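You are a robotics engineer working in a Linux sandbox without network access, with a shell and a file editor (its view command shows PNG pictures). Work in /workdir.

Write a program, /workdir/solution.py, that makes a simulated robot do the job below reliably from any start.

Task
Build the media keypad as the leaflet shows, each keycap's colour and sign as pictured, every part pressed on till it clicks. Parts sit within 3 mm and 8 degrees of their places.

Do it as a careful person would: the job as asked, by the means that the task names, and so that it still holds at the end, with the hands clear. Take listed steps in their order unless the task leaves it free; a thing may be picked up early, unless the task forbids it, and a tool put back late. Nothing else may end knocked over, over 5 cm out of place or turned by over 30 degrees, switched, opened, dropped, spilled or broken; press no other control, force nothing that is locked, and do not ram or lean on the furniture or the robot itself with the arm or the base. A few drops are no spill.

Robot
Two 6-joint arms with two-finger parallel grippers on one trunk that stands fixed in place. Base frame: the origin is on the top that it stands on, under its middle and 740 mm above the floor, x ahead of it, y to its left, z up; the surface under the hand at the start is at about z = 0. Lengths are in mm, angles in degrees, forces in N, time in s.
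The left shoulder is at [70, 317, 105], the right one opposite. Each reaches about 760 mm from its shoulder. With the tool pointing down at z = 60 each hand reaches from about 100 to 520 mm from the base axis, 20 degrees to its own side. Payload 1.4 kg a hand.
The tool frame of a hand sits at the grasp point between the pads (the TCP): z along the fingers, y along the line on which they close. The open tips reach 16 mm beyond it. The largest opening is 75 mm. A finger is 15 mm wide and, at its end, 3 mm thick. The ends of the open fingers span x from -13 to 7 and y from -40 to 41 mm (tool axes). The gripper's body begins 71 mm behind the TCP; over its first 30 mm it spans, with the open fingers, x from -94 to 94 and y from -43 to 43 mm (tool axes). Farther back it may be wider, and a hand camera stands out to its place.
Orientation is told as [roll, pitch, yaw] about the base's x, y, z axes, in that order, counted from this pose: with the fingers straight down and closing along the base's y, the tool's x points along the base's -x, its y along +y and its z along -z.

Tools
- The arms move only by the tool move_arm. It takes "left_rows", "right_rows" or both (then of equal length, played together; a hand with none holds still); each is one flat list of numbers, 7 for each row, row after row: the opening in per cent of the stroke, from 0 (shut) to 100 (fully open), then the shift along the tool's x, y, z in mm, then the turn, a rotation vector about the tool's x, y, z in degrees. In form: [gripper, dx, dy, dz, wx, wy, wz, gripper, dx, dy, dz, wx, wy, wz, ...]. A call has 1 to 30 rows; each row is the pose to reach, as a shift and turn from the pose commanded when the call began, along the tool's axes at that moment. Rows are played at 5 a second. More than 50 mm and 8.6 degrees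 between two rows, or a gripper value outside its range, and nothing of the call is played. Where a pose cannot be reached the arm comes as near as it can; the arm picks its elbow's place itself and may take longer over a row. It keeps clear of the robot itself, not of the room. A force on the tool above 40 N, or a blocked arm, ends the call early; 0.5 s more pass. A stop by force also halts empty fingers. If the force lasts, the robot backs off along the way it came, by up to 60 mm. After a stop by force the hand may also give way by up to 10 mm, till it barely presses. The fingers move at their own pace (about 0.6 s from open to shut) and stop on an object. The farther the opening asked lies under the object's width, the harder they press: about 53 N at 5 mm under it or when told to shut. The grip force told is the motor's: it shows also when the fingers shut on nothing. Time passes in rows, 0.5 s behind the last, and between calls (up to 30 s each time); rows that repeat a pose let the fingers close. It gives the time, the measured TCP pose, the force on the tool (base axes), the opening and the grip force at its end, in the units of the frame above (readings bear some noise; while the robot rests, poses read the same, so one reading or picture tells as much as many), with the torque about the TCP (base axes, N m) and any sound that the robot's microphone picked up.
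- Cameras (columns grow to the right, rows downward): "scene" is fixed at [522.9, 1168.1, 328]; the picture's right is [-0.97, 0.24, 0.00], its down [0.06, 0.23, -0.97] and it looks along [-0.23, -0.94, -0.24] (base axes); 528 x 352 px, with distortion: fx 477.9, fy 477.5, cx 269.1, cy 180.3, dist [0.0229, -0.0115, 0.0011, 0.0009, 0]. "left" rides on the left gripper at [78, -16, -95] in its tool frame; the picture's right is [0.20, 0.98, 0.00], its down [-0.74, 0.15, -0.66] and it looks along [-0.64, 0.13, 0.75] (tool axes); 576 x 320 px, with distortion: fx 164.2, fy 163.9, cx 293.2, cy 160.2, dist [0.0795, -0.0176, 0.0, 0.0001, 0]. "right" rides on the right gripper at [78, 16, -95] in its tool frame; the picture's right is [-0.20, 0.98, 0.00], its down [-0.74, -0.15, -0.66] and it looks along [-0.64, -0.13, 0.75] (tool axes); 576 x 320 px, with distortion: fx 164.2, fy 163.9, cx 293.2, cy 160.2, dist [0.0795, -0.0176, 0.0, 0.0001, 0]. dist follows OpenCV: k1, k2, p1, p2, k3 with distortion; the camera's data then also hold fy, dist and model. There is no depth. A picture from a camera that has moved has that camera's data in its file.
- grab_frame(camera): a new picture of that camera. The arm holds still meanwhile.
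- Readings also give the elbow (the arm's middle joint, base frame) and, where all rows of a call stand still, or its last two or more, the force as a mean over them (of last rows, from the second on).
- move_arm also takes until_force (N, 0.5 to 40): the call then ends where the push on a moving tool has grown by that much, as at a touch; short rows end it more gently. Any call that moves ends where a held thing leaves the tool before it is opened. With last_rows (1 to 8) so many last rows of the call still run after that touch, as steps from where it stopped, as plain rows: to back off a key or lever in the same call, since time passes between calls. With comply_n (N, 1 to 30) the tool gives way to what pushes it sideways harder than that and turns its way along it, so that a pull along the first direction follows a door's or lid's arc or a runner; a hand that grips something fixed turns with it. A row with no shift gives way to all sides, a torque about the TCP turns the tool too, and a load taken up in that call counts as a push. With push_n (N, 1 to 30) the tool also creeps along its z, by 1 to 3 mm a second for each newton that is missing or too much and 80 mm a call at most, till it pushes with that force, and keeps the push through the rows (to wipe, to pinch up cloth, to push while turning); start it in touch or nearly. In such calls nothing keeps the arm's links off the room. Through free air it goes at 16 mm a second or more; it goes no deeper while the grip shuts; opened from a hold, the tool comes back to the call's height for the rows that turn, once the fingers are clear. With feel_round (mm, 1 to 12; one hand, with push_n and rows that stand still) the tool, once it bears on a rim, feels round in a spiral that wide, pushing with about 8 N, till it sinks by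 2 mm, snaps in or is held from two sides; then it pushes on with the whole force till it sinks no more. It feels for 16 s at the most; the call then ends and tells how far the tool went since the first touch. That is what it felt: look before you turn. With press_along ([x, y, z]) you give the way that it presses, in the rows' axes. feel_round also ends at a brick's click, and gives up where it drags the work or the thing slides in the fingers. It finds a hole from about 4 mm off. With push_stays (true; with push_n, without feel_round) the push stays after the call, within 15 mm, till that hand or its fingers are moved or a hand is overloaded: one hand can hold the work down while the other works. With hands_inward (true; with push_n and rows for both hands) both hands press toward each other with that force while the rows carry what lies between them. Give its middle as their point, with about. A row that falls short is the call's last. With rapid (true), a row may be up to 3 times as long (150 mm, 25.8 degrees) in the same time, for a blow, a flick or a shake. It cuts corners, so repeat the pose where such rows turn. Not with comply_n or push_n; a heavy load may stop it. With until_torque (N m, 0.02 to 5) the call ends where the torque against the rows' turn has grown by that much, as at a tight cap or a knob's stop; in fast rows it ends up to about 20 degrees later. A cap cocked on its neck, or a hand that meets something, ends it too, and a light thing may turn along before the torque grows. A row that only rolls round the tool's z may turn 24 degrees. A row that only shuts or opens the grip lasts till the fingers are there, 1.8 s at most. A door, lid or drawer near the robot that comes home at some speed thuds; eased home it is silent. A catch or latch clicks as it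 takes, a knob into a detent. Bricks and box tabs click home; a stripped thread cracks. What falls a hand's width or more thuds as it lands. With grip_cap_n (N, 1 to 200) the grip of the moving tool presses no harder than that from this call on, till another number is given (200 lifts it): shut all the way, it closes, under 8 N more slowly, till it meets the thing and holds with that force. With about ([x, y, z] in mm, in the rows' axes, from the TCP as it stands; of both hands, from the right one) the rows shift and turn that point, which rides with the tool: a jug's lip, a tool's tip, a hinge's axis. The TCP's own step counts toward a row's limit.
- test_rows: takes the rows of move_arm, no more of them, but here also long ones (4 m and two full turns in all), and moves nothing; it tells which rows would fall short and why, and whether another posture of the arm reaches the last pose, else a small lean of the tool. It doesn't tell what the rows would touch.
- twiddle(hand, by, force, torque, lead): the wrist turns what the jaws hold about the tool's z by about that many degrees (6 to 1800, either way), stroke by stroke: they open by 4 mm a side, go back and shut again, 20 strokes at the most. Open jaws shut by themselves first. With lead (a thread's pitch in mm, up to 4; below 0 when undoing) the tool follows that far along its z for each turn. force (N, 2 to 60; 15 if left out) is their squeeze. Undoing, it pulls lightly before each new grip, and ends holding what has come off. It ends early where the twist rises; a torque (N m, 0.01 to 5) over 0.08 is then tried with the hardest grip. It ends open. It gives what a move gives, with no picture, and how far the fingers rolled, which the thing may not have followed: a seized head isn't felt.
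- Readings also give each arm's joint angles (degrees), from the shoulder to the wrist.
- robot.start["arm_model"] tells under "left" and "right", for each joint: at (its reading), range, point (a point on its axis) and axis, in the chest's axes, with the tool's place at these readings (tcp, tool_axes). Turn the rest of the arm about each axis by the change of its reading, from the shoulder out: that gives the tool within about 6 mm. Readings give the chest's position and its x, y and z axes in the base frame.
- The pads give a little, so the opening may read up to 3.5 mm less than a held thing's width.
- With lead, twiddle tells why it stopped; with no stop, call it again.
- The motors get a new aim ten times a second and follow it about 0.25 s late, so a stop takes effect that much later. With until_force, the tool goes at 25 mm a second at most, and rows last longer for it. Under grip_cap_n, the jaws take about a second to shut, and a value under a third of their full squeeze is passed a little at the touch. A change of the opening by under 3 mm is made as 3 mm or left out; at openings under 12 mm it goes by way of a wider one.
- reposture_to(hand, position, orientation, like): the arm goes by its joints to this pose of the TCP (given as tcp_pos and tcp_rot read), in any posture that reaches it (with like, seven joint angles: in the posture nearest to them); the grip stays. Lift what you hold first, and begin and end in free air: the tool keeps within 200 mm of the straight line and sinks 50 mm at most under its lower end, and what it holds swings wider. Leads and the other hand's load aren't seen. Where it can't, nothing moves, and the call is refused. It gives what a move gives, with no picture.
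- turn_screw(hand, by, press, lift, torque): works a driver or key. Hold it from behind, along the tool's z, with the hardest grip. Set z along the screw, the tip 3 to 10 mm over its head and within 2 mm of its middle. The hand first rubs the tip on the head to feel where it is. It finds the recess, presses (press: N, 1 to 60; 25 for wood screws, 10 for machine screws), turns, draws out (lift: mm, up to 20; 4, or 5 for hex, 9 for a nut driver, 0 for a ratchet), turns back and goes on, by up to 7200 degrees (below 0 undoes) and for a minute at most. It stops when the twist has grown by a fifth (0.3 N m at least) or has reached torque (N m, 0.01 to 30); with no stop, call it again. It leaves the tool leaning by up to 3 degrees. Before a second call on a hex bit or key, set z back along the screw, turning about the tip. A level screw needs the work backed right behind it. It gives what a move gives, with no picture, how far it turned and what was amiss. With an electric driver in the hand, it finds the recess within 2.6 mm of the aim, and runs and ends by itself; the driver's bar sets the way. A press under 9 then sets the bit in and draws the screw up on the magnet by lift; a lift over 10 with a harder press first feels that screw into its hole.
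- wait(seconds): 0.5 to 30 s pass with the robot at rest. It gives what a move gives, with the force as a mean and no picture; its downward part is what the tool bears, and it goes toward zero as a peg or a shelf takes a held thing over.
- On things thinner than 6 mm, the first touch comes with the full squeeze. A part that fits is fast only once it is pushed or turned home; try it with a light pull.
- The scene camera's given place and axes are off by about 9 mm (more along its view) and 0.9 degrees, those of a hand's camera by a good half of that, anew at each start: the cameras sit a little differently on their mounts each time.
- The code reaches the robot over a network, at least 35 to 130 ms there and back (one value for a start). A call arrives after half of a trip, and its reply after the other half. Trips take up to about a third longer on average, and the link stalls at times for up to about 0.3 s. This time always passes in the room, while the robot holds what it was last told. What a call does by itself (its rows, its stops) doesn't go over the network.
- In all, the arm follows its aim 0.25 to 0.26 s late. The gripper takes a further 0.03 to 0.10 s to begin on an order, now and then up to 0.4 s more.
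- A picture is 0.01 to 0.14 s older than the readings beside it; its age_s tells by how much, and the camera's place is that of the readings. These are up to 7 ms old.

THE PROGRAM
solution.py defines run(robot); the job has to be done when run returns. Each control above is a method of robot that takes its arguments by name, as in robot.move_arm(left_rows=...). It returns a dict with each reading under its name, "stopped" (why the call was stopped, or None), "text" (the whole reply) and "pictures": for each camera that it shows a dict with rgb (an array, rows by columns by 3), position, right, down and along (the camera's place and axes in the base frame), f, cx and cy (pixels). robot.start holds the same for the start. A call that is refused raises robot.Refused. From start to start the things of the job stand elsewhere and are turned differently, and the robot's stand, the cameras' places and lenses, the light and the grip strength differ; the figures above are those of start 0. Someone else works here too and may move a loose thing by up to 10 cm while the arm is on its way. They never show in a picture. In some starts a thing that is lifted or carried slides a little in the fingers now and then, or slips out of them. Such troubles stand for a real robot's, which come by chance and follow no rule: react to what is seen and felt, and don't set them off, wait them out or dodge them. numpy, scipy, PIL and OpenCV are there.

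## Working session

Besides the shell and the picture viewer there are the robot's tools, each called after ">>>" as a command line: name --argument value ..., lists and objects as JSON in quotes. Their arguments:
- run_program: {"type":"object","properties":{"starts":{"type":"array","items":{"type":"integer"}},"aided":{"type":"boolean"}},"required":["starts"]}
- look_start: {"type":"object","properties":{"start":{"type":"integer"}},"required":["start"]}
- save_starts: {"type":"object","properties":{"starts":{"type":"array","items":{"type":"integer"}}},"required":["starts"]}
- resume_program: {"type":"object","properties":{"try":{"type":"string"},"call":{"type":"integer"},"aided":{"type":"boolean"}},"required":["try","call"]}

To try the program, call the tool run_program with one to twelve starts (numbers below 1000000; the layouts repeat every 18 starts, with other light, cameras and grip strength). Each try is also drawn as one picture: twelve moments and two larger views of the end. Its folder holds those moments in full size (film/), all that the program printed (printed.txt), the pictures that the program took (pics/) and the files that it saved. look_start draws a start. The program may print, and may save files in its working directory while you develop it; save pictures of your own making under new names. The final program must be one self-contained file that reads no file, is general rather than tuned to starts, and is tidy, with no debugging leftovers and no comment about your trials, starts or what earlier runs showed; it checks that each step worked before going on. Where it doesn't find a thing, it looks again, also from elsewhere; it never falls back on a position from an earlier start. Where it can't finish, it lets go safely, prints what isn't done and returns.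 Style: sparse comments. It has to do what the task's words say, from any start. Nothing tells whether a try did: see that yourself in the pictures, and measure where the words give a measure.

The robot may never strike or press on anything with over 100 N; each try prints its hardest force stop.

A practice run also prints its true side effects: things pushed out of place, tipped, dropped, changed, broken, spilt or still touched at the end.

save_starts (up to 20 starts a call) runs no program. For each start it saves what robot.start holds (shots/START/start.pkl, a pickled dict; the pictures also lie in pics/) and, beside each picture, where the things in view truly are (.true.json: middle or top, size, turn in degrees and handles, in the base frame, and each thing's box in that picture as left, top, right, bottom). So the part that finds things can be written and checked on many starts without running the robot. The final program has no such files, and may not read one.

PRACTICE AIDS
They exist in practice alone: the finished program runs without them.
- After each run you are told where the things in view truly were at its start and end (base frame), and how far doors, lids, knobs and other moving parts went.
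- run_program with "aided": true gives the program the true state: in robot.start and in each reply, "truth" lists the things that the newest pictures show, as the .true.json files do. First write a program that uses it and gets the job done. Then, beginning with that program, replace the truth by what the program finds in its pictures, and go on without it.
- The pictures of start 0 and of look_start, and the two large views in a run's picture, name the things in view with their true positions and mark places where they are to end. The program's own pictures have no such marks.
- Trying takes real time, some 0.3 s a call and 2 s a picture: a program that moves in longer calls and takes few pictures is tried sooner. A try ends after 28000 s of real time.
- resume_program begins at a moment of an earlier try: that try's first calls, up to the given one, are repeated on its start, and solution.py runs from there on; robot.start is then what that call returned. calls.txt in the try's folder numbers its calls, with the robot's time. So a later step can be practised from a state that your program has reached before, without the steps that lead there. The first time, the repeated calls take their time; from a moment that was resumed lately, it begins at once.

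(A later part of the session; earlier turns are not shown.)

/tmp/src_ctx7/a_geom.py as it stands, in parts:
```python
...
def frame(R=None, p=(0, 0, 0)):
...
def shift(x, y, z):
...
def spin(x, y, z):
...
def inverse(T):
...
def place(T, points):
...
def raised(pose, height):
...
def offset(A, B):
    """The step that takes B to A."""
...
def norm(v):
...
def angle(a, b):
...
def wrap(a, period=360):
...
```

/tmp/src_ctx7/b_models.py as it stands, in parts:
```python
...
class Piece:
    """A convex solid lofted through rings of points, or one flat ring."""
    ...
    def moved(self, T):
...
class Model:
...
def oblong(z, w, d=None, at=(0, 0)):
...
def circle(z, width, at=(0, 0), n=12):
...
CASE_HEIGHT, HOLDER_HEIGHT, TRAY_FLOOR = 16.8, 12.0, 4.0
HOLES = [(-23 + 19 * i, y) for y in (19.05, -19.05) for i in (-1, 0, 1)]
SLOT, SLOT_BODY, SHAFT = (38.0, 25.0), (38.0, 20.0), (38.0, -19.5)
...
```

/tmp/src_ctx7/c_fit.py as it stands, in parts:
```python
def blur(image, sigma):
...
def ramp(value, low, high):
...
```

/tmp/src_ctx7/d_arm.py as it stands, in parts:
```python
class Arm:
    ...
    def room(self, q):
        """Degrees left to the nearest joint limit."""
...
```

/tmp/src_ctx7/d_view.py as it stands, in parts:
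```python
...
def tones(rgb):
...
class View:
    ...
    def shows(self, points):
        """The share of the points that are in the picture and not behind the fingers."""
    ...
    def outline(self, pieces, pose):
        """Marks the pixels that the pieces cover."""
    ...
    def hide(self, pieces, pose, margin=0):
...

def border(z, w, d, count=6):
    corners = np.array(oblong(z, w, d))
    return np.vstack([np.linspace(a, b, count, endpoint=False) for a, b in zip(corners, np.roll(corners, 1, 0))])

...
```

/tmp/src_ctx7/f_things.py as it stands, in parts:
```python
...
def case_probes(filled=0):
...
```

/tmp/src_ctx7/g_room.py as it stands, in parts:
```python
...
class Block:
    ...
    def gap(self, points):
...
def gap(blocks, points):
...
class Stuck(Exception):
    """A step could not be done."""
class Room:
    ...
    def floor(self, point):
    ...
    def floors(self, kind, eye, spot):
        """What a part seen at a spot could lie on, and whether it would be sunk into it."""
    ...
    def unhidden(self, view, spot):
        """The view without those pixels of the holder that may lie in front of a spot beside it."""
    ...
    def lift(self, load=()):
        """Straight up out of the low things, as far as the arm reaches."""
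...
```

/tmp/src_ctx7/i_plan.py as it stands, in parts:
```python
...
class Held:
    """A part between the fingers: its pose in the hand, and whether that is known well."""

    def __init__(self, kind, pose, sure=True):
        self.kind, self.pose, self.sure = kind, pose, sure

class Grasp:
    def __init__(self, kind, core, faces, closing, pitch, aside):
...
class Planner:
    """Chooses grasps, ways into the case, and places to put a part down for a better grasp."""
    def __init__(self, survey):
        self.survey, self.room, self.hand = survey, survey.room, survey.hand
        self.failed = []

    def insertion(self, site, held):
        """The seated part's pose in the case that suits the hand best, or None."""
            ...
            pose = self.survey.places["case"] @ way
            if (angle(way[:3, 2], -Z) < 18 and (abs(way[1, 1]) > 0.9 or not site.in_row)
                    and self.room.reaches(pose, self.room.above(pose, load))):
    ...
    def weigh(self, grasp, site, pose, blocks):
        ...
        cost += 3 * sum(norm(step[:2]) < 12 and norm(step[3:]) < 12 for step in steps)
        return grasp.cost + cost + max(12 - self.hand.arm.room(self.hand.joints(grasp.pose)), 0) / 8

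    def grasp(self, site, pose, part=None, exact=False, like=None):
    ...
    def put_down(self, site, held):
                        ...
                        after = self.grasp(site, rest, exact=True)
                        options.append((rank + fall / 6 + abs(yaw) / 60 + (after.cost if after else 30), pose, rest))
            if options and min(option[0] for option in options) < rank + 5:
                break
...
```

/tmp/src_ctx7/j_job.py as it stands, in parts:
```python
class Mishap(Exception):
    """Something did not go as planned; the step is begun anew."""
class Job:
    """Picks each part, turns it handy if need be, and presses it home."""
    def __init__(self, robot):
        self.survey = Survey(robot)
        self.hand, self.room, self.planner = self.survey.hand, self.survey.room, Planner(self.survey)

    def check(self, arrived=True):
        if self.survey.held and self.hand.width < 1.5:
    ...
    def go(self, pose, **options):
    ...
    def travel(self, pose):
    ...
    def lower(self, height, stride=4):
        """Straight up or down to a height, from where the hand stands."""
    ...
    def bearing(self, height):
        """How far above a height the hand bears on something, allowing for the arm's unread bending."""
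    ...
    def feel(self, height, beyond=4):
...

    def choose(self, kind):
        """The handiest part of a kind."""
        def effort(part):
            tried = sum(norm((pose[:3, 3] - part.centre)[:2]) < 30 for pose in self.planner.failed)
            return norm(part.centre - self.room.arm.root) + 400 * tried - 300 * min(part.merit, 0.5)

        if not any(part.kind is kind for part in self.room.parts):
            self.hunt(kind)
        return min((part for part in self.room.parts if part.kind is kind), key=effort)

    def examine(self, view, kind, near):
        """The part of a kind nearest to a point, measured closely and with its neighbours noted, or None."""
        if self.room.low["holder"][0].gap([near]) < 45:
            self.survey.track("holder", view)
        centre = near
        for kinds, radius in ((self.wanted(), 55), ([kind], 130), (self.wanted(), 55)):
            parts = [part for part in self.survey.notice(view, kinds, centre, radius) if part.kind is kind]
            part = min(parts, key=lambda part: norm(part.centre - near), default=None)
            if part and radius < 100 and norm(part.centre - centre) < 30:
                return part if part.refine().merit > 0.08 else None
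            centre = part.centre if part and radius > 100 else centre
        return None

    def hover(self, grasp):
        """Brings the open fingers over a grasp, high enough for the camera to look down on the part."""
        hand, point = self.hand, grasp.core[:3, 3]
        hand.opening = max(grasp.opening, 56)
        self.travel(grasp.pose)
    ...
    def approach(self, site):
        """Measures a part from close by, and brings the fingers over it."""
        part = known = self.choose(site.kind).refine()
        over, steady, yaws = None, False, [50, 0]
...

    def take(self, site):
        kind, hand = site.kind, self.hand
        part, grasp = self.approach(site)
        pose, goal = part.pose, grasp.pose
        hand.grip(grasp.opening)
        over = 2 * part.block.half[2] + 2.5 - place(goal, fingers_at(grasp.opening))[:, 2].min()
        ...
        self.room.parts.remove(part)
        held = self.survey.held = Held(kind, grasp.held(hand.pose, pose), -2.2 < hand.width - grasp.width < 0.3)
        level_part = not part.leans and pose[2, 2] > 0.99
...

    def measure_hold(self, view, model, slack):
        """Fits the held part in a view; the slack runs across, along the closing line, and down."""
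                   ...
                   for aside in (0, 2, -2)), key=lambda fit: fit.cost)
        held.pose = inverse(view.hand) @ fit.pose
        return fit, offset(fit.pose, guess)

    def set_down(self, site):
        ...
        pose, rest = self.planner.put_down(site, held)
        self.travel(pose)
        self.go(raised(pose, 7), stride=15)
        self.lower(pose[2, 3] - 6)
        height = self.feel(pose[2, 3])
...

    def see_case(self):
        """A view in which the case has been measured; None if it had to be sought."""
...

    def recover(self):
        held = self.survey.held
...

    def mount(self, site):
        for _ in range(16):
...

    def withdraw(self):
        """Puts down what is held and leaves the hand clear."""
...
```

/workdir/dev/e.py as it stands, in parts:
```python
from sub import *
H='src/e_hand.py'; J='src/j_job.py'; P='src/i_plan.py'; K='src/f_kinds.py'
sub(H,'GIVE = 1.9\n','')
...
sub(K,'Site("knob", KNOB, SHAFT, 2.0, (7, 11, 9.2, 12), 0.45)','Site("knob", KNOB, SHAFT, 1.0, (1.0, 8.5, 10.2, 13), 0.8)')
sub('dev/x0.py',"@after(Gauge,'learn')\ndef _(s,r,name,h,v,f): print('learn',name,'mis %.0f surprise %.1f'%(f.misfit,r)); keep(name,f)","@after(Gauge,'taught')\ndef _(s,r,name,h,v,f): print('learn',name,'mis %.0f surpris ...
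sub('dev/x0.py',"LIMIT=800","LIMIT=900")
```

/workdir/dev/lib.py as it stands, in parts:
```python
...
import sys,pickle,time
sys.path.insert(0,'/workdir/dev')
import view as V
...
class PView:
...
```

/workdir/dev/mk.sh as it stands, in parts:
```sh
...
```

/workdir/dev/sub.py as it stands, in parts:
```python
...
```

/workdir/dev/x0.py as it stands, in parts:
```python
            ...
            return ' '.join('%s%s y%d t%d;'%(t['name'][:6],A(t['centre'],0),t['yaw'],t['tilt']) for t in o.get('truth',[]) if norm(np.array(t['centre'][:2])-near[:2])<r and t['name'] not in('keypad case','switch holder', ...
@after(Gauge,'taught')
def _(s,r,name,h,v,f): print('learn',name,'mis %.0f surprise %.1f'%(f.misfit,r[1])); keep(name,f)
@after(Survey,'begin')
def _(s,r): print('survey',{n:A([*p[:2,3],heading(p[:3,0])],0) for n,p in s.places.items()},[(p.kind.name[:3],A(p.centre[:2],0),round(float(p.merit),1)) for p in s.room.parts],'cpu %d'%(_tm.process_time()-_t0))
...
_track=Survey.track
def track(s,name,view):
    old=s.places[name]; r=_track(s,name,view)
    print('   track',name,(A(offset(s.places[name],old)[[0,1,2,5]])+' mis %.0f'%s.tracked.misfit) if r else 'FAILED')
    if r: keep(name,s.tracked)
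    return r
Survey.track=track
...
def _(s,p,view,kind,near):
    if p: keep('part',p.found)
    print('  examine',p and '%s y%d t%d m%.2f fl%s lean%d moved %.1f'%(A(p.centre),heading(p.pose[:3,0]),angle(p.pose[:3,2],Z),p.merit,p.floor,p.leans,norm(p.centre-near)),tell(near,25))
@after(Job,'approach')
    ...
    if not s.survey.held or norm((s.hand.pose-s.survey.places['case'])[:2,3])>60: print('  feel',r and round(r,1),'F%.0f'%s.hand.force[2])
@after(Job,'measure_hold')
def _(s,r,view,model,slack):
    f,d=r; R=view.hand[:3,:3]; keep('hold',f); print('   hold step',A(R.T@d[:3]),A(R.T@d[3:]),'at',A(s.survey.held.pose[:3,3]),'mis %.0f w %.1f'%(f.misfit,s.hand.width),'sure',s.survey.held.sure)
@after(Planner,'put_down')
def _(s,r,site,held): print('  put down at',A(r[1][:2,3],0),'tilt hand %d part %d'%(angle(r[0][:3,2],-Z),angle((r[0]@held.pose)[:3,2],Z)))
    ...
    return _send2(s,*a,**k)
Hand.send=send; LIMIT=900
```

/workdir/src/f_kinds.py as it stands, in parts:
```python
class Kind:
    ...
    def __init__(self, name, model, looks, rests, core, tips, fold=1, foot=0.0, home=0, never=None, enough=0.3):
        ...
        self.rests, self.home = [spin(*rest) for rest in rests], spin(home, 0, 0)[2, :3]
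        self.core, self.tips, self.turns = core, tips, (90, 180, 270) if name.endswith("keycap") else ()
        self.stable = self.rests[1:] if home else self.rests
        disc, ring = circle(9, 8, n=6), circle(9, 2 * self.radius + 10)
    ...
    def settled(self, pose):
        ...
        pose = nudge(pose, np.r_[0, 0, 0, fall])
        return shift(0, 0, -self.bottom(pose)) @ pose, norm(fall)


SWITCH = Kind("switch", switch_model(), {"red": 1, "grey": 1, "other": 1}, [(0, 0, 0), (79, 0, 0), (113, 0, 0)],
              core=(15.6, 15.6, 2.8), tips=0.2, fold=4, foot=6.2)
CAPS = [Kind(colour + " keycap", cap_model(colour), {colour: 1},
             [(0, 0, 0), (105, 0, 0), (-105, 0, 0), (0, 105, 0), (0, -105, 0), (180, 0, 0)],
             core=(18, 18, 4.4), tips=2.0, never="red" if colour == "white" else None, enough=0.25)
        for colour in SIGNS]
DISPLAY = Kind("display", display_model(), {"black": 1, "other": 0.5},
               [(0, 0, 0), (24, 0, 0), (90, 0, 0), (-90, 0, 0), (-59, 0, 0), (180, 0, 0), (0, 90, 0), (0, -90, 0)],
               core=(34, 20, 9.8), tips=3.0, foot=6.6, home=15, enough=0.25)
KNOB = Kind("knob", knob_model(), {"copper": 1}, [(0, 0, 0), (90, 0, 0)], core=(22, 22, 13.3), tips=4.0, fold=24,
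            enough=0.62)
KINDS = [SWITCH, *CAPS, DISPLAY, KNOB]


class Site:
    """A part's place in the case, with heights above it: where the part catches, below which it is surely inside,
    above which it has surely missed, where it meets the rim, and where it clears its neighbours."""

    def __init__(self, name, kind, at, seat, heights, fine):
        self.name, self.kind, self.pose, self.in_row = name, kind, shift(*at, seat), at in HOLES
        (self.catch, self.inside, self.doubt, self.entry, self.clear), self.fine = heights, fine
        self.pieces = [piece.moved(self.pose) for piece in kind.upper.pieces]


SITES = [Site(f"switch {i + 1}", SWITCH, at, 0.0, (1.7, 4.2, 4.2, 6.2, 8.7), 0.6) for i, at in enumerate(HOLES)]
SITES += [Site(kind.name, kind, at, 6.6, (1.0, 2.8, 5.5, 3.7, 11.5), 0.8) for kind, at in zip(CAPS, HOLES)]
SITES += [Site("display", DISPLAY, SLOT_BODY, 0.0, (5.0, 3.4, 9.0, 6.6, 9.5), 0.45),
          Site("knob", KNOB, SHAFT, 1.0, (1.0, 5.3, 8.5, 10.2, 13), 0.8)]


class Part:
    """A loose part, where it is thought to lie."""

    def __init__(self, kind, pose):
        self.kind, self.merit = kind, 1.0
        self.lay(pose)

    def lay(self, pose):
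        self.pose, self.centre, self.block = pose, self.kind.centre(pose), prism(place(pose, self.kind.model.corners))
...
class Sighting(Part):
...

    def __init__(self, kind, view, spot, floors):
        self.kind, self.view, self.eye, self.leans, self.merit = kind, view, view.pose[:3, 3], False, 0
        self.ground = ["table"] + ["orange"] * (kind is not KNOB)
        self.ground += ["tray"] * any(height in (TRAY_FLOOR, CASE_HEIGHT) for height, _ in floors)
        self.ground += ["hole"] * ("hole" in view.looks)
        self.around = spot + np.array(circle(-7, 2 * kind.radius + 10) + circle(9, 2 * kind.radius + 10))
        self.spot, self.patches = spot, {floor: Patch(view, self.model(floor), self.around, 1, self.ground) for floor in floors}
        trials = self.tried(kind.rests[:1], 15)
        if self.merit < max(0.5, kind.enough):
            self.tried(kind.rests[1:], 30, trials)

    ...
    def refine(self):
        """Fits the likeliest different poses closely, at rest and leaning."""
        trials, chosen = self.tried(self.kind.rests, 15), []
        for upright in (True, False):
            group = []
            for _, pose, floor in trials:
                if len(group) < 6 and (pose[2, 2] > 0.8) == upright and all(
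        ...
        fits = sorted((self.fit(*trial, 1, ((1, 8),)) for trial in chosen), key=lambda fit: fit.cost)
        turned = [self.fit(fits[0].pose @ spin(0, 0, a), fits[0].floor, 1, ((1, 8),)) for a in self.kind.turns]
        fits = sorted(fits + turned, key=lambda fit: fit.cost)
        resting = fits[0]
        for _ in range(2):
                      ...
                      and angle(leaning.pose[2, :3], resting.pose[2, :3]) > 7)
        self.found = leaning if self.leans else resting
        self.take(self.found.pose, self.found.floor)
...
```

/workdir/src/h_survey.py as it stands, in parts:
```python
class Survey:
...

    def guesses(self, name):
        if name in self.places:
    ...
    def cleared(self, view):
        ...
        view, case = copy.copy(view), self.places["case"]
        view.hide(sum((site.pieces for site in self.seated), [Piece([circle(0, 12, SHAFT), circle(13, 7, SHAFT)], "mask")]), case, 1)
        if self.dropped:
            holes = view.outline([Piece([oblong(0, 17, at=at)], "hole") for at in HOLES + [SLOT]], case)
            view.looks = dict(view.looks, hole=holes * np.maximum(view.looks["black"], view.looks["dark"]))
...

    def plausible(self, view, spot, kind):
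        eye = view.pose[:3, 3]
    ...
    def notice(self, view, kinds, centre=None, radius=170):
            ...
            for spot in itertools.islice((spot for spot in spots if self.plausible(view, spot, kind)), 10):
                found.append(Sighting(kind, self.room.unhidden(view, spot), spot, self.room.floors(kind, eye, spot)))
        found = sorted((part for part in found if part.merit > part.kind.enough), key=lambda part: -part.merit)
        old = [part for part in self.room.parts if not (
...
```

```bash
cd /workdir/dev; cat > /tmp/p.py <<'E'
import sys; sys.path.insert(0,'/workdir/dev')
from sub import *
f='src/f_kinds.py'
sub(f,'''        self.core, self.tips, self.turns = core, tips, (90, 180, 270) if name.endswith("keycap") else ()
''','''        self.core, self.tips, self.marks = core, tips, model.pieces[1:] if name.endswith("keycap") else []
''')
sub(f,'''        return shift(0, 0, -self.bottom(pose)) @ pose, norm(fall)
''','''        return shift(0, 0, -self.bottom(pose)) @ pose, norm(fall)

    def read(self, view, pose):
        """The evidence for a keycap's sign in each quarter turn, and how plainly any sign shows."""
        y, x = np.nonzero(view.outline([Piece([oblong(self.high[2], 10.5)], "mask")], pose) * view.valid)
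        eye = inverse(pose) @ view.pose
        if len(x) < 12 or eye[2, 3] < 0.25 * norm(eye[:3, 3]):
            return np.zeros(4), 0.5
        taps = np.array([(*tap, 0) for tap in itertools.product(np.arange(-1.2, 1.3, 0.4), repeat=2)])
        weights = np.exp(-np.square(taps).sum(1))
        rays = (view.lens.rays[y, x, None] + taps / view.lens.f) @ eye[:3, :3].T
        spots = (eye[:3, 3] + rays * (self.high[2] - eye[2, 3]) / rays[..., 2:])[..., :2]
        slopes = np.linalg.qr(np.c_[np.ones(len(x)), spots.mean(1)])[0]
        plain = np.eye(len(x)) - slopes @ slopes.T
        bright = view.rgb[y, x].mean(1)
        seen = plain @ bright * (-1 if self.marks[0].paints[0] == "ink" else 1)
        slips = np.array(list(itertools.product(np.arange(-1.5, 1.6, 0.3), repeat=2)))
        cells, matches = np.clip(np.int32((spots + slips[:, None, None]) * 10 + 120), 0, 239), []
        for quarter in range(4):
            sign = np.zeros((240, 240), np.uint8)
            for mark in self.marks:
                cv2.fillConvexPoly(sign, np.int32(place(spin(0, 0, 90 * quarter), mark.points)[:, :2] * 10 + 120), 1)
            drawn = sign[cells[..., 1], cells[..., 0]] @ weights @ plain
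            matches.append(max((drawn @ seen / (np.linalg.norm(drawn, axis=1) * norm(seen) + 1e-6)).max(), 0))
        contrast = seen.std() / bright.mean()
        return -np.log(1.01 - np.square(matches)), float(ramp(max(matches), 0.55, 0.75) * ramp(contrast, 0.03, 0.08))
''')
between(f,'class Site:','class Part:','''class Site:
    """A part's place in the case, with heights above it: where the part catches, below which it is surely inside,
    above which it has surely missed, where it meets the rim, where it clears its neighbours, and where it is aimed."""

    def __init__(self, name, kind, at, seat, heights, fine):
        self.name, self.kind, self.pose, self.at, self.fine = name, kind, shift(*at, seat), at, fine
        self.catch, self.inside, self.doubt, self.entry, self.clear, self.watch = heights
        self.pieces = [piece.moved(self.pose) for piece in kind.upper.pieces]

    def holds(self, part, case):
        """Whether a part that was seen stands upright in this place."""
        seat = case @ self.pose
        pose = self.kind.sighted(part.pose, part.eye, part.centre, seat[2, 3] + 0.8, True)
        step = offset(pose, seat)
        return norm(step[:2]) < 2.8 and pose[2, 2] > 0.98 and abs(wrap(step[5], 360 / self.kind.fold)) < 10


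SITES = [Site(f"switch {i + 1}", SWITCH, at, 0.0, (1.7, 3.4, 3.4, 6.2, 8.7, 10.7), 0.6) for i, at in enumerate(HOLES)]
SITES += [Site(kind.name, kind, at, 6.6, (1.0, 2.8, 5.5, 3.7, 11.5, 13.5), 0.8) for kind, at in zip(CAPS, HOLES)]
SITES += [Site("display", DISPLAY, SLOT_BODY, 0.0, (5.0, 3.4, 6.1, 6.6, 9.5, 33), 0.45),
          Site("knob", KNOB, SHAFT, 1.0, (1.0, 5.3, 8.5, 10.2, 13, 15), 0.8)]


''')
sub(f,'''        self.kind, self.merit = kind, 1.0
''','''        self.kind, self.merit, self.votes = kind, 1.0, np.zeros(4)
''')
between(f,'    def __init__(self, kind, view, spot, floors):','        self.ground = ["table"]','''    def __init__(self, kind, view, spot, floors, tumbled):
        self.kind, self.view, self.eye, self.leans, self.merit = kind, view, view.pose[:3, 3], False, 0
        self.rests, self.votes = kind.rests if tumbled or not kind.marks else kind.rests[:1], np.zeros(4)
''')
sub(f,'''        trials = self.tried(kind.rests[:1], 15)''','''        trials = self.tried(self.rests[:1], 15)''')
sub(f,'''            self.tried(kind.rests[1:], 30, trials)''','''            self.tried(self.rests[1:], 30, trials)''')
sub(f,'self.tried(self.kind.rests, 15), []','self.tried(self.rests, 15), []')
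between(f,'        turned = [self.fit(','        resting = fits[0]','')
between(f,'        self.found =',None,'''        fit = leaning if self.leans else resting
        self.take(fit.pose, fit.floor)
        if self.kind.marks:
            votes, plainness = self.kind.read(self.view, fit.pose)
            self.votes, self.merit = np.roll(votes, -votes.argmax()), self.merit * plainness
            self.lay(fit.pose @ spin(0, 0, 90 * votes.argmax()))
        return self
''')

f='src/h_survey.py'
sub(f,'''                found.append(Sighting(kind, self.room.unhidden(view, spot), spot, self.room.floors(kind, eye, spot)))
''','''                floors = self.room.floors(kind, eye, spot)
                found.append(Sighting(kind, self.room.unhidden(view, spot), spot, floors, self.dropped))
''')
sub(f,'''        view.hide(sum((site.pieces for site in self.seated), [Piece([circle(0, 12, SHAFT), circle(13, 7, SHAFT)], "mask")]), case, 1)
''','''        taken = [site.pieces for site in self.seated if not self.dropped or site.at != SITES[len(self.seated)].at]
        view.hide(sum(taken, []), case, 1)
''')

f='src/i_plan.py'
between(f,'    def __init__(self, kind, pose, sure=True):','class Grasp','''    def __init__(self, kind, pose, sure=True, votes=0):
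        self.kind, self.pose, self.sure, self.votes = kind, pose, sure, votes

    def reread(self, view):
        """Reads a keycap's sign again; true if it now seems to point another way."""
        if not self.kind.marks:
            return False
        votes = self.votes + self.kind.read(view, view.hand @ self.pose)[0]
        self.votes, self.pose = np.roll(votes, -votes.argmax()), self.pose @ spin(0, 0, 90 * votes.argmax())
        return votes.argmax() > 0


''')
sub(f,'''        self.failed = []
''','''        self.failed, self.left = [], []
''')
sub(f,'not site.in_row','site.at not in HOLES')
sub(f,'''        return grasp.cost + cost + max(12 - self.hand.arm.room(self.hand.joints(grasp.pose)), 0) / 8
''','''        q = self.hand.joints(grasp.pose)
        return grasp.cost + cost + max(12 - self.hand.arm.room(q), 0) / 8 + max(STRAIGHT + 10 - q[2], 0) / 15
''')
sub(f,'''                        options.append((rank + fall / 6 + abs(yaw) / 60 + (after.cost if after else 30), pose, rest))
''','''                        again = sum(norm(offset(pose, other)[3:]) < 20 for other in self.left)
                        cost = rank + fall / 6 + abs(yaw) / 60 + 2 * again + (after.cost if after else 30)
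                        options.append((cost, pose, rest))
''')

f='src/j_job.py'
between(f,'    def choose(self, kind):','    def hover(','''    def choose(self, kind):
        """The handiest part of a kind, or the likeliest if there is only one such; any on the case goes first."""
        def effort(part):
            tried = sum(norm((pose[:3, 3] - part.centre)[:2]) < 30 for pose in self.planner.failed)
            far = norm(part.centre - self.room.arm.root) - 300 * min(part.merit, 0.5)
            on_case = self.room.floor(part.centre) == CASE_HEIGHT
            return (far if kind is SWITCH else -1000 * part.refine().merit) + 400 * tried - 1500 * on_case

        if not any(part.kind is kind for part in self.room.parts):
            self.hunt(kind)
        return min((part for part in self.room.parts if part.kind is kind), key=effort).refine()

    def examine(self, view, kind, near):
        """The part of a kind nearest to a point, measured closely and with its neighbours noted, or None."""
        for name in self.survey.HEIGHTS:
            if self.room.low[name][0].gap([near]) < (45 if name == "holder" else 12):
                self.survey.track(name, view)
        centre = near
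        for kinds, radius in ((self.wanted(), 55), ([kind], 130), (self.wanted(), 55)):
            parts = [part for part in self.survey.notice(view, kinds, centre, radius) if part.kind is kind]
            part = min(parts, key=lambda part: norm(part.centre - near), default=None)
            if part and radius < 100 and norm(part.centre - centre) < 30:
                return part if part.refine().merit > 0.08 else None
            centre = part.centre if part and radius > 100 else centre
        return None

''')
sub(f,'self.choose(site.kind).refine()','self.choose(site.kind)')
sub(f,'''    def take(self, site):
        kind, hand = site.kind, self.hand
        part, grasp = self.approach(site)
        pose, goal = part.pose, grasp.pose
''','''    def take(self, part, grasp):
        kind, hand, pose, goal = part.kind, self.hand, part.pose, grasp.pose
''')
between(f,'        held = self.survey.held = Held(','    def measure_hold','''        sure = -2.2 < hand.width - grasp.width < 0.3 and (not part.leans or kind is DISPLAY)
        self.survey.held, view = Held(kind, grasp.held(hand.pose, pose), sure, part.votes), self.survey.look()
        upright = not part.leans and pose[2, 2] > 0.99
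        self.measure_hold(view, kind.upper if upright else kind.model, (3, 0.3, 0.1, 0.3, 0.3 if upright else 4, 0.7))
        self.survey.held.reread(view)
        self.check(self.room.lift(self.survey.load))

''')
sub(f,'''        held.pose = inverse(view.hand) @ fit.pose
        return fit, offset(fit.pose, guess)
''','''        held.pose = inverse(view.hand) @ fit.pose
''')
sub(f,'''        self.travel(pose)
        self.go(raised(pose, 7), stride=15)
''','''        self.planner.left.append(pose)
        self.travel(pose)
        self.go(raised(pose, 7), stride=15)
''')
between(f,'    def see_case(self):','    def recover(self):','''    def see_case(self, same_height=False):
        """Measures the case and the held part in one view; false if either has to be approached anew."""
        view, held = self.survey.look(), self.survey.held
        if not self.survey.track("case", view, same_height):
            self.survey.track("case", self.survey.find("case"))
            return False
        before = held.pose
        self.measure_hold(view, held.kind.upper, (3, 0.2, 0.1, 0.3, 0.3, 0.5))
        if norm(offset(held.pose, before)[:3]) < 0.7:
            held.pose = before
        return not held.reread(view)

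    def goal(self, seat, height):
        """The hand's pose that holds the part at a height over a pose in the case."""
        return self.survey.places["case"] @ raised(seat, height) @ inverse(self.survey.held.pose)

    def aim(self, site, pose, fine):
        """Settles the hand just above a pose, so that sinking will bring it there."""
        hand, held = self.hand, self.survey.held
        foot = place(held.pose, (0, 0, -held.kind.foot))
        drift = hand.slant(place(hand.pose, foot)) * (site.entry - site.clear)
        hand.settle(shift(*drift) @ pose, fine, 1.2, 8, foot)

    def touch_off(self, site, seat):
        """Rests the held part on the plate beside its opening, which tells its height in the fingers."""
        hand, held = self.hand, self.survey.held
        pose = self.goal(shift(0, -math.copysign(9, seat[1, 3]), 0) @ seat, site.entry)
        self.go(raised(pose, 5), stride=12)
        self.aim(site, pose, 1.5)
        error = self.feel(pose[2, 3], 5)
        self.lower(hand.pose[2, 3] + 5, 6)
        if error is None or error > 5:
            return False
        ray = held.kind.centre(held.pose) - hand.mount[:3, 3]
        held.pose = shift(*ray * error / -(hand.pose[2, :3] @ ray)) @ held.pose
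        return True

    def offer(self, site, pose):
        """Lowers the held part into its place and pushes it if it seems to have found it; how high it then stands."""
        hand, seated = self.hand, pose[2, 3] - site.entry
        self.aim(site, pose, site.fine)
        hand.snapped = False
        if self.feel(seated + site.catch, 6) is None:
            return -math.inf
        if site.inside < self.bearing(seated) < site.entry + 2:
            self.check(hand.wiggle(9))
        if -5 < self.bearing(seated) < site.doubt and site.kind is not SWITCH:
            self.push()
        return 0 if hand.snapped else self.bearing(seated)

    def insert(self, site):
        """Puts the held part into its place; false if it has to be put down first."""
        held, near, touched, obstacles = self.survey.held, False, False, 0
        for aside in ((0, 0), (0, 0), (0.9, 0), (-0.9, 0), (0, 0.8), (0, -0.8), (1.8, 0), (-1.8, 0)):
            seat = self.planner.insertion(site, held.pose) if held.sure and obstacles < 2 else None
            if seat is None:
                break
            if not near:
                self.travel(self.goal(seat, 0))
                near, touched = self.see_case(), False
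            if near and held.kind.foot and not touched:
                near = touched = self.touch_off(site, seat)
                obstacles += not touched
            if near:
                self.go(self.goal(seat, site.watch) @ shift(-10 * (held.kind is DISPLAY), 0, 0), stride=12, rest=1)
                near = self.see_case(touched)
            if near:
                self.go(self.goal(seat, site.clear + 2), stride=12) if site.watch > site.clear + 2 else None
                height = self.offer(site, self.goal(seat, site.entry) @ shift(*aside, 0))
                if -5 < height < site.inside:
                    return True
                self.lower(self.hand.pose[2, 3] + max(site.clear - height, 0) + 2 if height > -5 else self.goal(seat, site.clear)[2, 3], 6)
                if not -5 < height < site.entry + 2.5:
                    near, obstacles = False, obstacles + 1
        self.obstructed = obstacles > 1
        return False

    def push(self):
        for force in (20, 30):
            if not self.hand.snapped:
                self.check(self.hand.stay(7, push_n=force, press_along=(-self.hand.pose[2, :3]).tolist()))
        self.hand.ease()

    def press(self, site):
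        """Presses on a part in its place with shut fingertips; false if they do not meet it where they should."""
        hand, kind = self.hand, site.kind
        top = place(self.survey.places["case"] @ site.pose, (0, 0, kind.high[2] - 0.8 * (kind is SWITCH)))
        pose = frame(hand.pose[:3, :3], top) @ shift(-1.85, 0, -16.8)
        self.lower(pose[2, 3] + 11, 6)
        hand.grip(0)
        hand.settle(shift(*hand.slant(top) * -4) @ raised(pose, 1.5), 1.2, 1.8)
        height = self.feel(pose[2, 3] + 1.5)
        met = height is not None and -4 < height < 4
        if met:
            self.push()
        return met

    def fasten(self, site):
        """Lets go of a part in its place, and presses on it if it has not clicked yet."""
        self.hand.ease()
        self.let_go(12)
        if not self.hand.snapped:
            self.press(site)
        if not self.hand.snapped:
            self.survey.dropped = True
            self.room.parts.append(Part(site.kind, self.survey.places["case"] @ site.pose))
            raise Mishap("no click was heard")

''')
between(f,'    def mount(self, site):','    def withdraw','''    def attempt(self, site):
        """One round of fetching a part and fitting it; true if it is home."""
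        survey = self.survey
        if survey.held is None:
            part, grasp = self.approach(site)
            if site.holds(part, survey.places["case"]):
                return self.press(site)
            self.take(part, grasp)
        if self.insert(site):
            self.fasten(site)
            return True
        self.set_down(site)
        if self.obstructed:
            self.hand.opening, survey.dropped, survey.mistaken = 75, True, []
            for yaw in (0, 70, -70):
                view = survey.look_at(survey.places["case"][:3, 3], 70, yaw)
                survey.track("case", view)
                survey.notice(view, [site.kind], survey.places["case"][:3, 3], 90)
        return False

    def mount(self, site):
        self.planner.left, self.survey.dropped = [], False
        for _ in range(16):
            try:
                if self.attempt(site):
                    self.survey.seat(site)
                    self.room.lift()
                    return
            except Mishap as mishap:
                print(f"{site.name}: {mishap}; trying again")
                self.recover()
        raise Stuck(f"the {site.name} could not be fitted")

''')
sub(f,'''        self.hand, self.room, self.planner = self.survey.hand, self.survey.room, Planner(self.survey)
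''','''        self.hand, self.room, self.planner = self.survey.hand, self.survey.room, Planner(self.survey)
        self.obstructed = False
''')
sub(f,'''                self.go(self.goal(seat, site.clear + 2), stride=12) if site.watch > site.clear + 2 else None
''','')
sub(f,'''                self.lower(self.hand.pose[2, 3] + max(site.clear - height, 0) + 2 if height > -5 else self.goal(seat, site.clear)[2, 3], 6)
''','''                self.lower(max(self.hand.pose[2, 3], self.goal(seat, site.clear)[2, 3]) + 2, 6)
''')
sub(f,'''        hand.settle(shift(*drift) @ pose, fine, 1.2, 8, foot)
''','''        if norm(offset(pose, hand.pose)[:3]) > site.clear - site.entry + 6:
            self.go(raised(pose, site.clear - site.entry + 2), stride=12)
        hand.settle(shift(*drift) @ pose, fine, 1.2, 8, foot)
''')
sub(f,'''        self.go(raised(pose, 5), stride=12)
''','')
f='src/h_survey.py'
sub(f,'''    def guesses(self, name):''','''    def seat(self, site):
        """Notes that a part is home."""
        self.seated.append(site)
        self.probes["case"] = case_probes(min(len(self.seated), 6))
        self.set("case", self.places["case"])
        self.room.parts = [part for part in self.room.parts if self.room.floor(part.centre) < CASE_HEIGHT]

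    def guesses(self, name):''')
f='src/f_kinds.py'
sub(f,'''        """Fits the likeliest different poses closely, at rest and leaning."""
''','''        """Fits the likeliest different poses closely, at rest and leaning."""
        if self.refined:
            return self
        self.refined = True
''')
sub(f,'''        self.rests, self.votes = kind.rests if''','''        self.refined = False
        self.rests, self.votes = kind.rests if''')

f='dev/x0.py'
between(f,"@after(Gauge,'taught')","@after(Survey,'begin')",'''_fit=Survey.fit
def fit(s,*a,**k): s.tracked=_fit(s,*a,**k); return s.tracked
Survey.fit=fit
@after(Gauge,'agreed')
def _(s,r,views): print('agreed',r[1],'of',len(views),[A([x.cost*100 for x in v],0) for v in views[-1:]])
''')
sub(f,'def track(s,name,view):\n    old=s.places[name]; r=_track(s,name,view)','def track(s,name,view,*a):\n    old=s.places[name]; r=_track(s,name,view,*a)')
sub(f,"    if r: keep(name,s.tracked)\n","")
sub(f,"    if p: keep('part',p.found)\n","")
between(f,"@after(Job,'measure_hold')","@after(Planner,'put_down')",'''_mh=Job.measure_hold
def mh(s,view,*a):
    h=s.survey.held; old=h.pose; _mh(s,view,*a); d=offset(h.pose,old); print('   hold step',A(d[:3]),A(d[3:]),'at',A(h.pose[:3,3]),'w %.1f'%s.hand.width,'sure',h.sure)
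Job.measure_hold=mh
@after(Held,'reread')
def _(s,r,v):
    if r: print('  SIGN TURNED',A(s.votes))
_to=Job.touch_off
def to(s,*a):
    old=s.survey.held.pose; r=_to(s,*a); print('  touch off',r,A(offset(s.survey.held.pose,old)[:3])); return r
Job.touch_off=to
after(Job,'offer')(lambda s,r,*a: print('  offer %.1f'%r,'snap' if s.hand.snapped else ''))
after(Job,'press')(lambda s,r,*a: print('  press',r,'snap' if s.hand.snapped else ''))
''')
E
python /tmp/p.py; cat > t64.py <<'E'
from lib import *
ims=[]
for run,a,b in (('024_start127',100,122),('024_start140',190,330),('024_start133',190,420)):
    D=V.load(run); k=0
    for n in D['notes']:
        if n[1]!='state' or not a<n[0]<b or n[2]['held']: continue
        T=D['log'][n[0]-1][2].get('truth',[]); cs=[t for t in T if t['name']=='keypad case']
        if not cs: continue
        C=shift(*cs[0]['centre'][:2],17)@spin(0,0,cs[0]['yaw'])
        J,v=state(run,n[0],D); S=J.survey
        L=[(place(inverse(C),t['centre']),t) for t in T if t['name']=='key switch' and t['centre'][2]>19.5]
        if not L or norm((v.hand-S.places['case'])[:2,3])>70 or k>3: continue
        k+=1; S.dropped=True; site=SITES[len(S.seated)]
        p=J.examine(v,SWITCH,SWITCH.centre(S.places['case']@site.pose))
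        print(run[-3:],n[0],'true',[(l.round(),t['tilt']) for l,t in L],'found',p and (place(inverse(S.places['case']),p.centre).round(1),round(angle(p.pose[:3,2],Z)),round(float(p.merit),2),p.floor,p.leans,site.holds(p,S.places['case'])))
        im=wire(v,Model(SWITCH.model.pieces[:2]),p.pose if p else S.places['case'],3); u=((np.array([576,320])-v.pixels(place(S.places['case'],L[0][0])))*3).astype(int).clip(110,[1600,850])
        ims.append(V.lab(np.ascontiguousarray(im[u[1]-110:u[1]+110,u[0]-110:u[0]+110]),n[0]))
V.sheet(ims,6)
E
python t64.py
```

```text
127 101 true [(array([-14.,  16.,   8.]), 79)] found None
127 104 true [(array([-14.,  16.,   8.]), 79)] found None
127 106 true [(array([-14.,  16.,   8.]), 79)] found None
127 111 true [(array([-14.,  16.,   8.]), 79)] found None
140 199 true [(array([-41., -19.,   5.]), 27)] found None
140 202 true [(array([-41., -19.,   5.]), 27)] found None
140 204 true [(array([-41., -19.,   5.]), 27)] found None
140 210 true [(array([-41., -19.,   5.]), 27)] found NoneTraceback (most recent call last):
  File "/workdir/dev/t64.py", line 10, in <module>
    J,v=state(run,n[0],D); S=J.survey
        ~~~~~^^^^^^^^^^^^
  File "/workdir/dev/lib.py", line 125, in state
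    R.i=call-1; v=S.look(); v.truth=R.D['log'][call-1][2].get('truth',[]); return J,v
                  ~~~~~~^^
  File "<string>", line 25, in look
  File "<string>", line 246, in look
  File "<string>", line 238, in stay
  File "<string>", line 161, in send
AttributeError: 'Replay' object has no attribute 'move_arm'
```

View /workdir/dev/v.png

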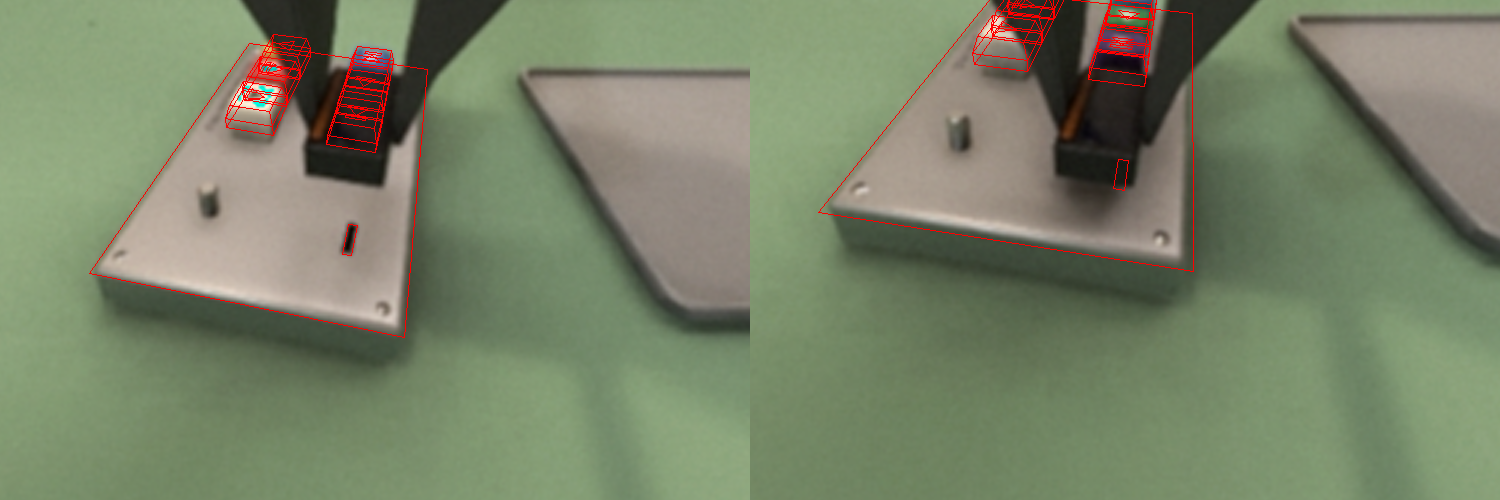

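```bash
cd /workdir/dev; python - <<'E'
from sub import *
sub('dev/lib.py',"    R.i=call-1; v=S.look()","    h.stay=lambda *a,**k: True\n    R.i=call-1; v=S.look()")
E
cat > t65.py <<'E'
from lib import *
ims=[]
for run,c in (('024_start127',101),('024_start127',106),('024_start140',199),('024_start140',204)):
    J,v=state(run,c); S=J.survey; S.dropped=True; S.track('case',v); w=S.cleared(v); site=SITES[len(S.seated)]
    u=v.pixels(place(S.places['case'],site.pose[:3,3])).astype(int); box=np.s_[max(u[1]-35,0):u[1]+35,u[0]-45:u[0]+45]
    L=w.looks; m=[w.rgb*(0.5+0.5*w.valid[...,None]),255*np.dstack([L['red'],L['tray'],L['hole']]),255*np.dstack([L['white'],L['grey'],L['black']])]
    ims+=[cv2.resize(np.uint8(x[box].clip(0,255))[::-1,::-1],None,fx=4,fy=4,interpolation=0) for x in m]
V.sheet([ims[i+3*j] for i in range(3) for j in range(4)],4)
E
python t65.py
```

```text
(no output)
```

View /workdir/dev/v.png

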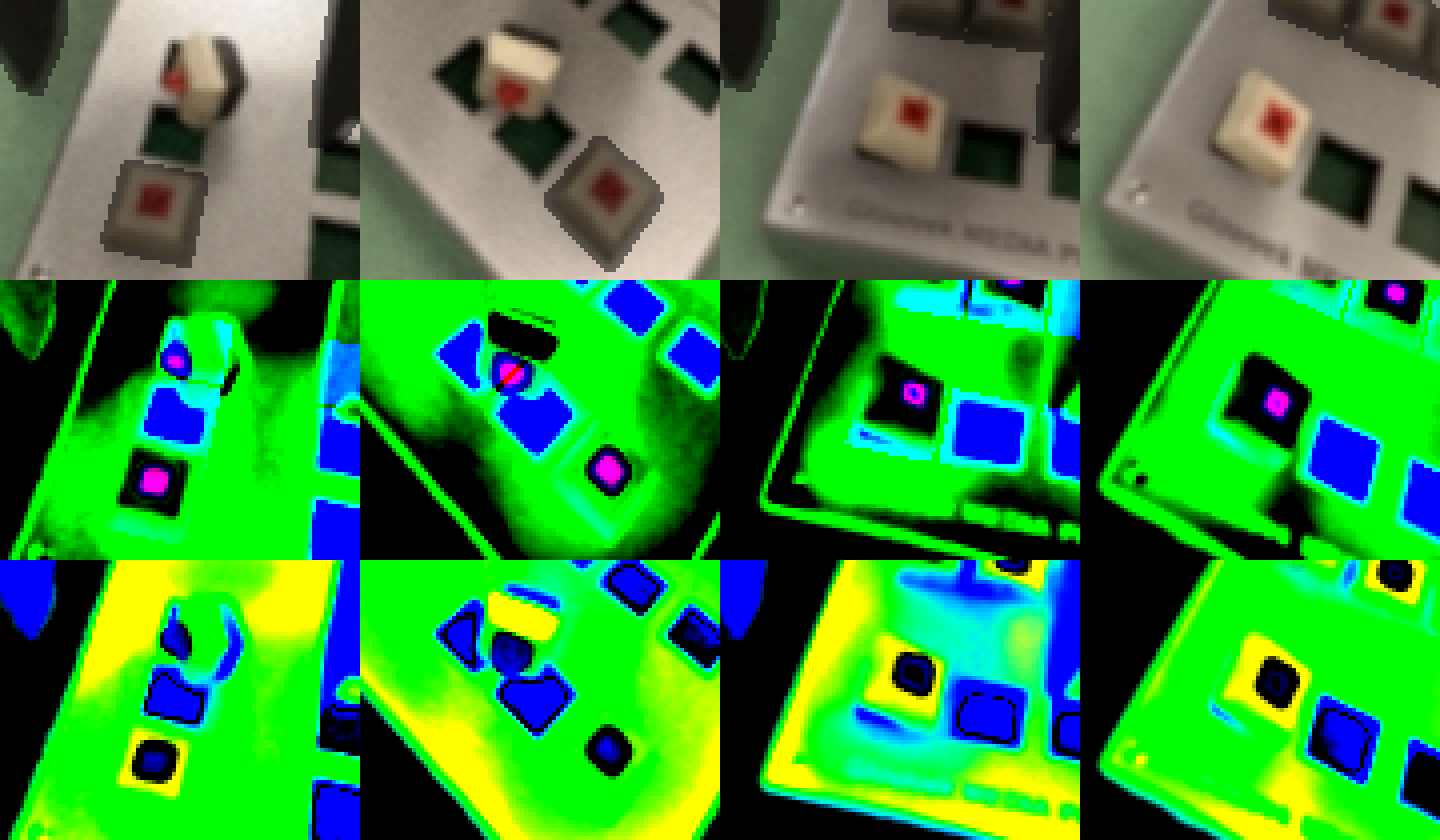

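```bash
cd /workdir/dev; cat > /tmp/p.py <<'E'
import sys; sys.path.insert(0,'/workdir/dev')
from sub import *
f='src/h_survey.py'
between(f,'        if self.dropped:\n            holes','    def plausible','''        body = [Piece([oblong(-CASE_HEIGHT, 128, 88), oblong(0, 128, 88)], "mask")]
        if self.dropped:
            holes = view.outline([Piece([oblong(0, 16, at=at)], "hole") for at in HOLES] + [Piece([oblong(0, 14, 6, SLOT)], "hole")], case)
            view.discount(view.outline(body, case), holes)
            view.discount(view.outline([Piece([oblong(0, 230, 130), oblong(9, 230, 130)], "mask")], self.places["tray"]), 0)
        else:
            view.hide(body, case)
        return view

''')
sub('src/f_kinds.py','''        self.ground += ["hole"] * ("hole" in view.looks)
''','')
sub('src/d_view.py','''

def border(''','''
    def discount(self, area, holes):
        """Takes what has the usual hue of a metal area, and the dark of its holes, for bare ground."""
        warm, yellowish, bright = tones(blur(self.rgb, 0.6))
        metal = area * self.valid * self.looks["grey"] > 0.8
        if metal.sum() > 200:
            apart = np.hypot(warm - np.median(warm[metal]), yellowish - np.median(yellowish[metal]))
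            bare = np.maximum(area * ramp(-apart, -0.04, -0.02) * ramp(bright, 45, 65),
                              holes * ramp(-bright, -110, -80) * ramp(-warm, -0.1, -0.04))
            self.looks = dict(self.looks, tray=np.where(area, bare, self.looks["tray"]),
                              **{look: self.looks[look] * (1 - bare) for look in ("other", "grey", "black")})


def border(''')
E
python /tmp/p.py; python t64.py
```

```text
127 101 true [(array([-14.,  16.,   8.]), 79)] found (array([-13.3,  15.3,   8.2]), 79, 0.3, (16.8, False), np.False_, False)
127 104 true [(array([-14.,  16.,   8.]), 79)] found (array([-13. ,  15.7,   8.8]), 80, 0.65, (16.8, False), np.False_, False)
127 106 true [(array([-14.,  16.,   8.]), 79)] found (array([-13.2,  15.3,   8.3]), 81, 0.66, (16.8, False), np.False_, False)
127 111 true [(array([-14.,  16.,   8.]), 79)] found (array([-13.5,  15.4,   9. ]), 79, 0.59, (16.8, False), np.False_, False)
140 199 true [(array([-41., -19.,   5.]), 27)] found (array([-39.2, -17.3,   1.9]), 3, 0.53, (16.8, True), np.False_, False)
140 202 true [(array([-41., -19.,   5.]), 27)] found (array([-41.8, -21.4,   9.6]), 30, 0.46, (16.8, False), True, np.False_)
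140 204 true [(array([-41., -19.,   5.]), 27)] found (array([-40.8, -21.2,   9.2]), 29, 0.62, (16.8, False), True, np.False_)
140 210 true [(array([-41., -19.,   5.]), 27)] found None
133 378 true [(array([-24.,  19.,   6.]), 31)] found (array([-21.4,  20.2,   9.6]), 23, 0.43, (16.8, False), True, np.False_)
133 380 true [(array([-24.,  19.,   6.]), 31)] found (array([-22.2,  20.4,   8.7]), 31, 0.44, (16.8, False), True, np.False_)
```

View /workdir/dev/v.png

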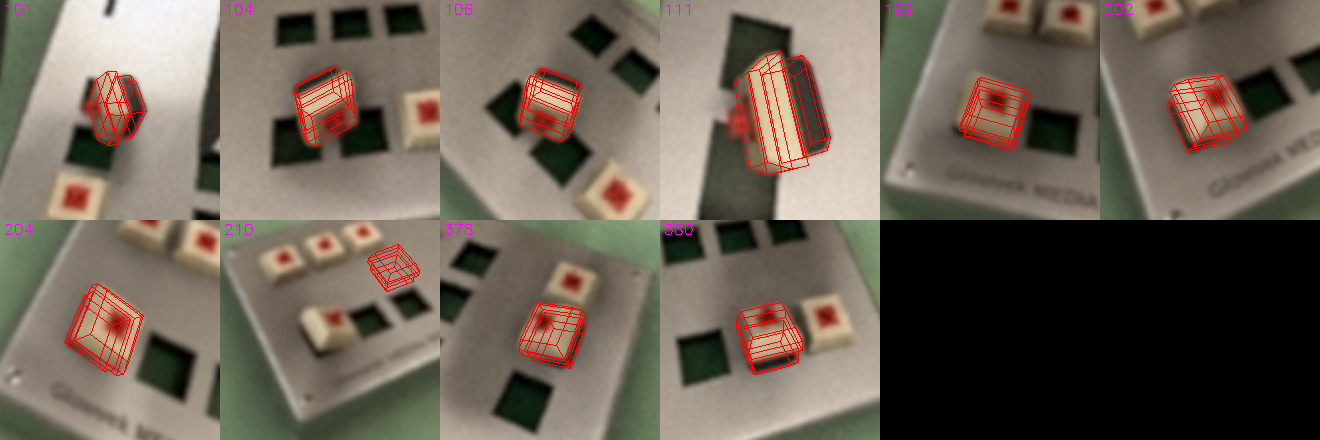

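```bash
cd /workdir; sed -i 's/LIMIT=900/LIMIT=1100/' dev/x0.py; dev/mk.sh f1
```

```text
(no output)
```

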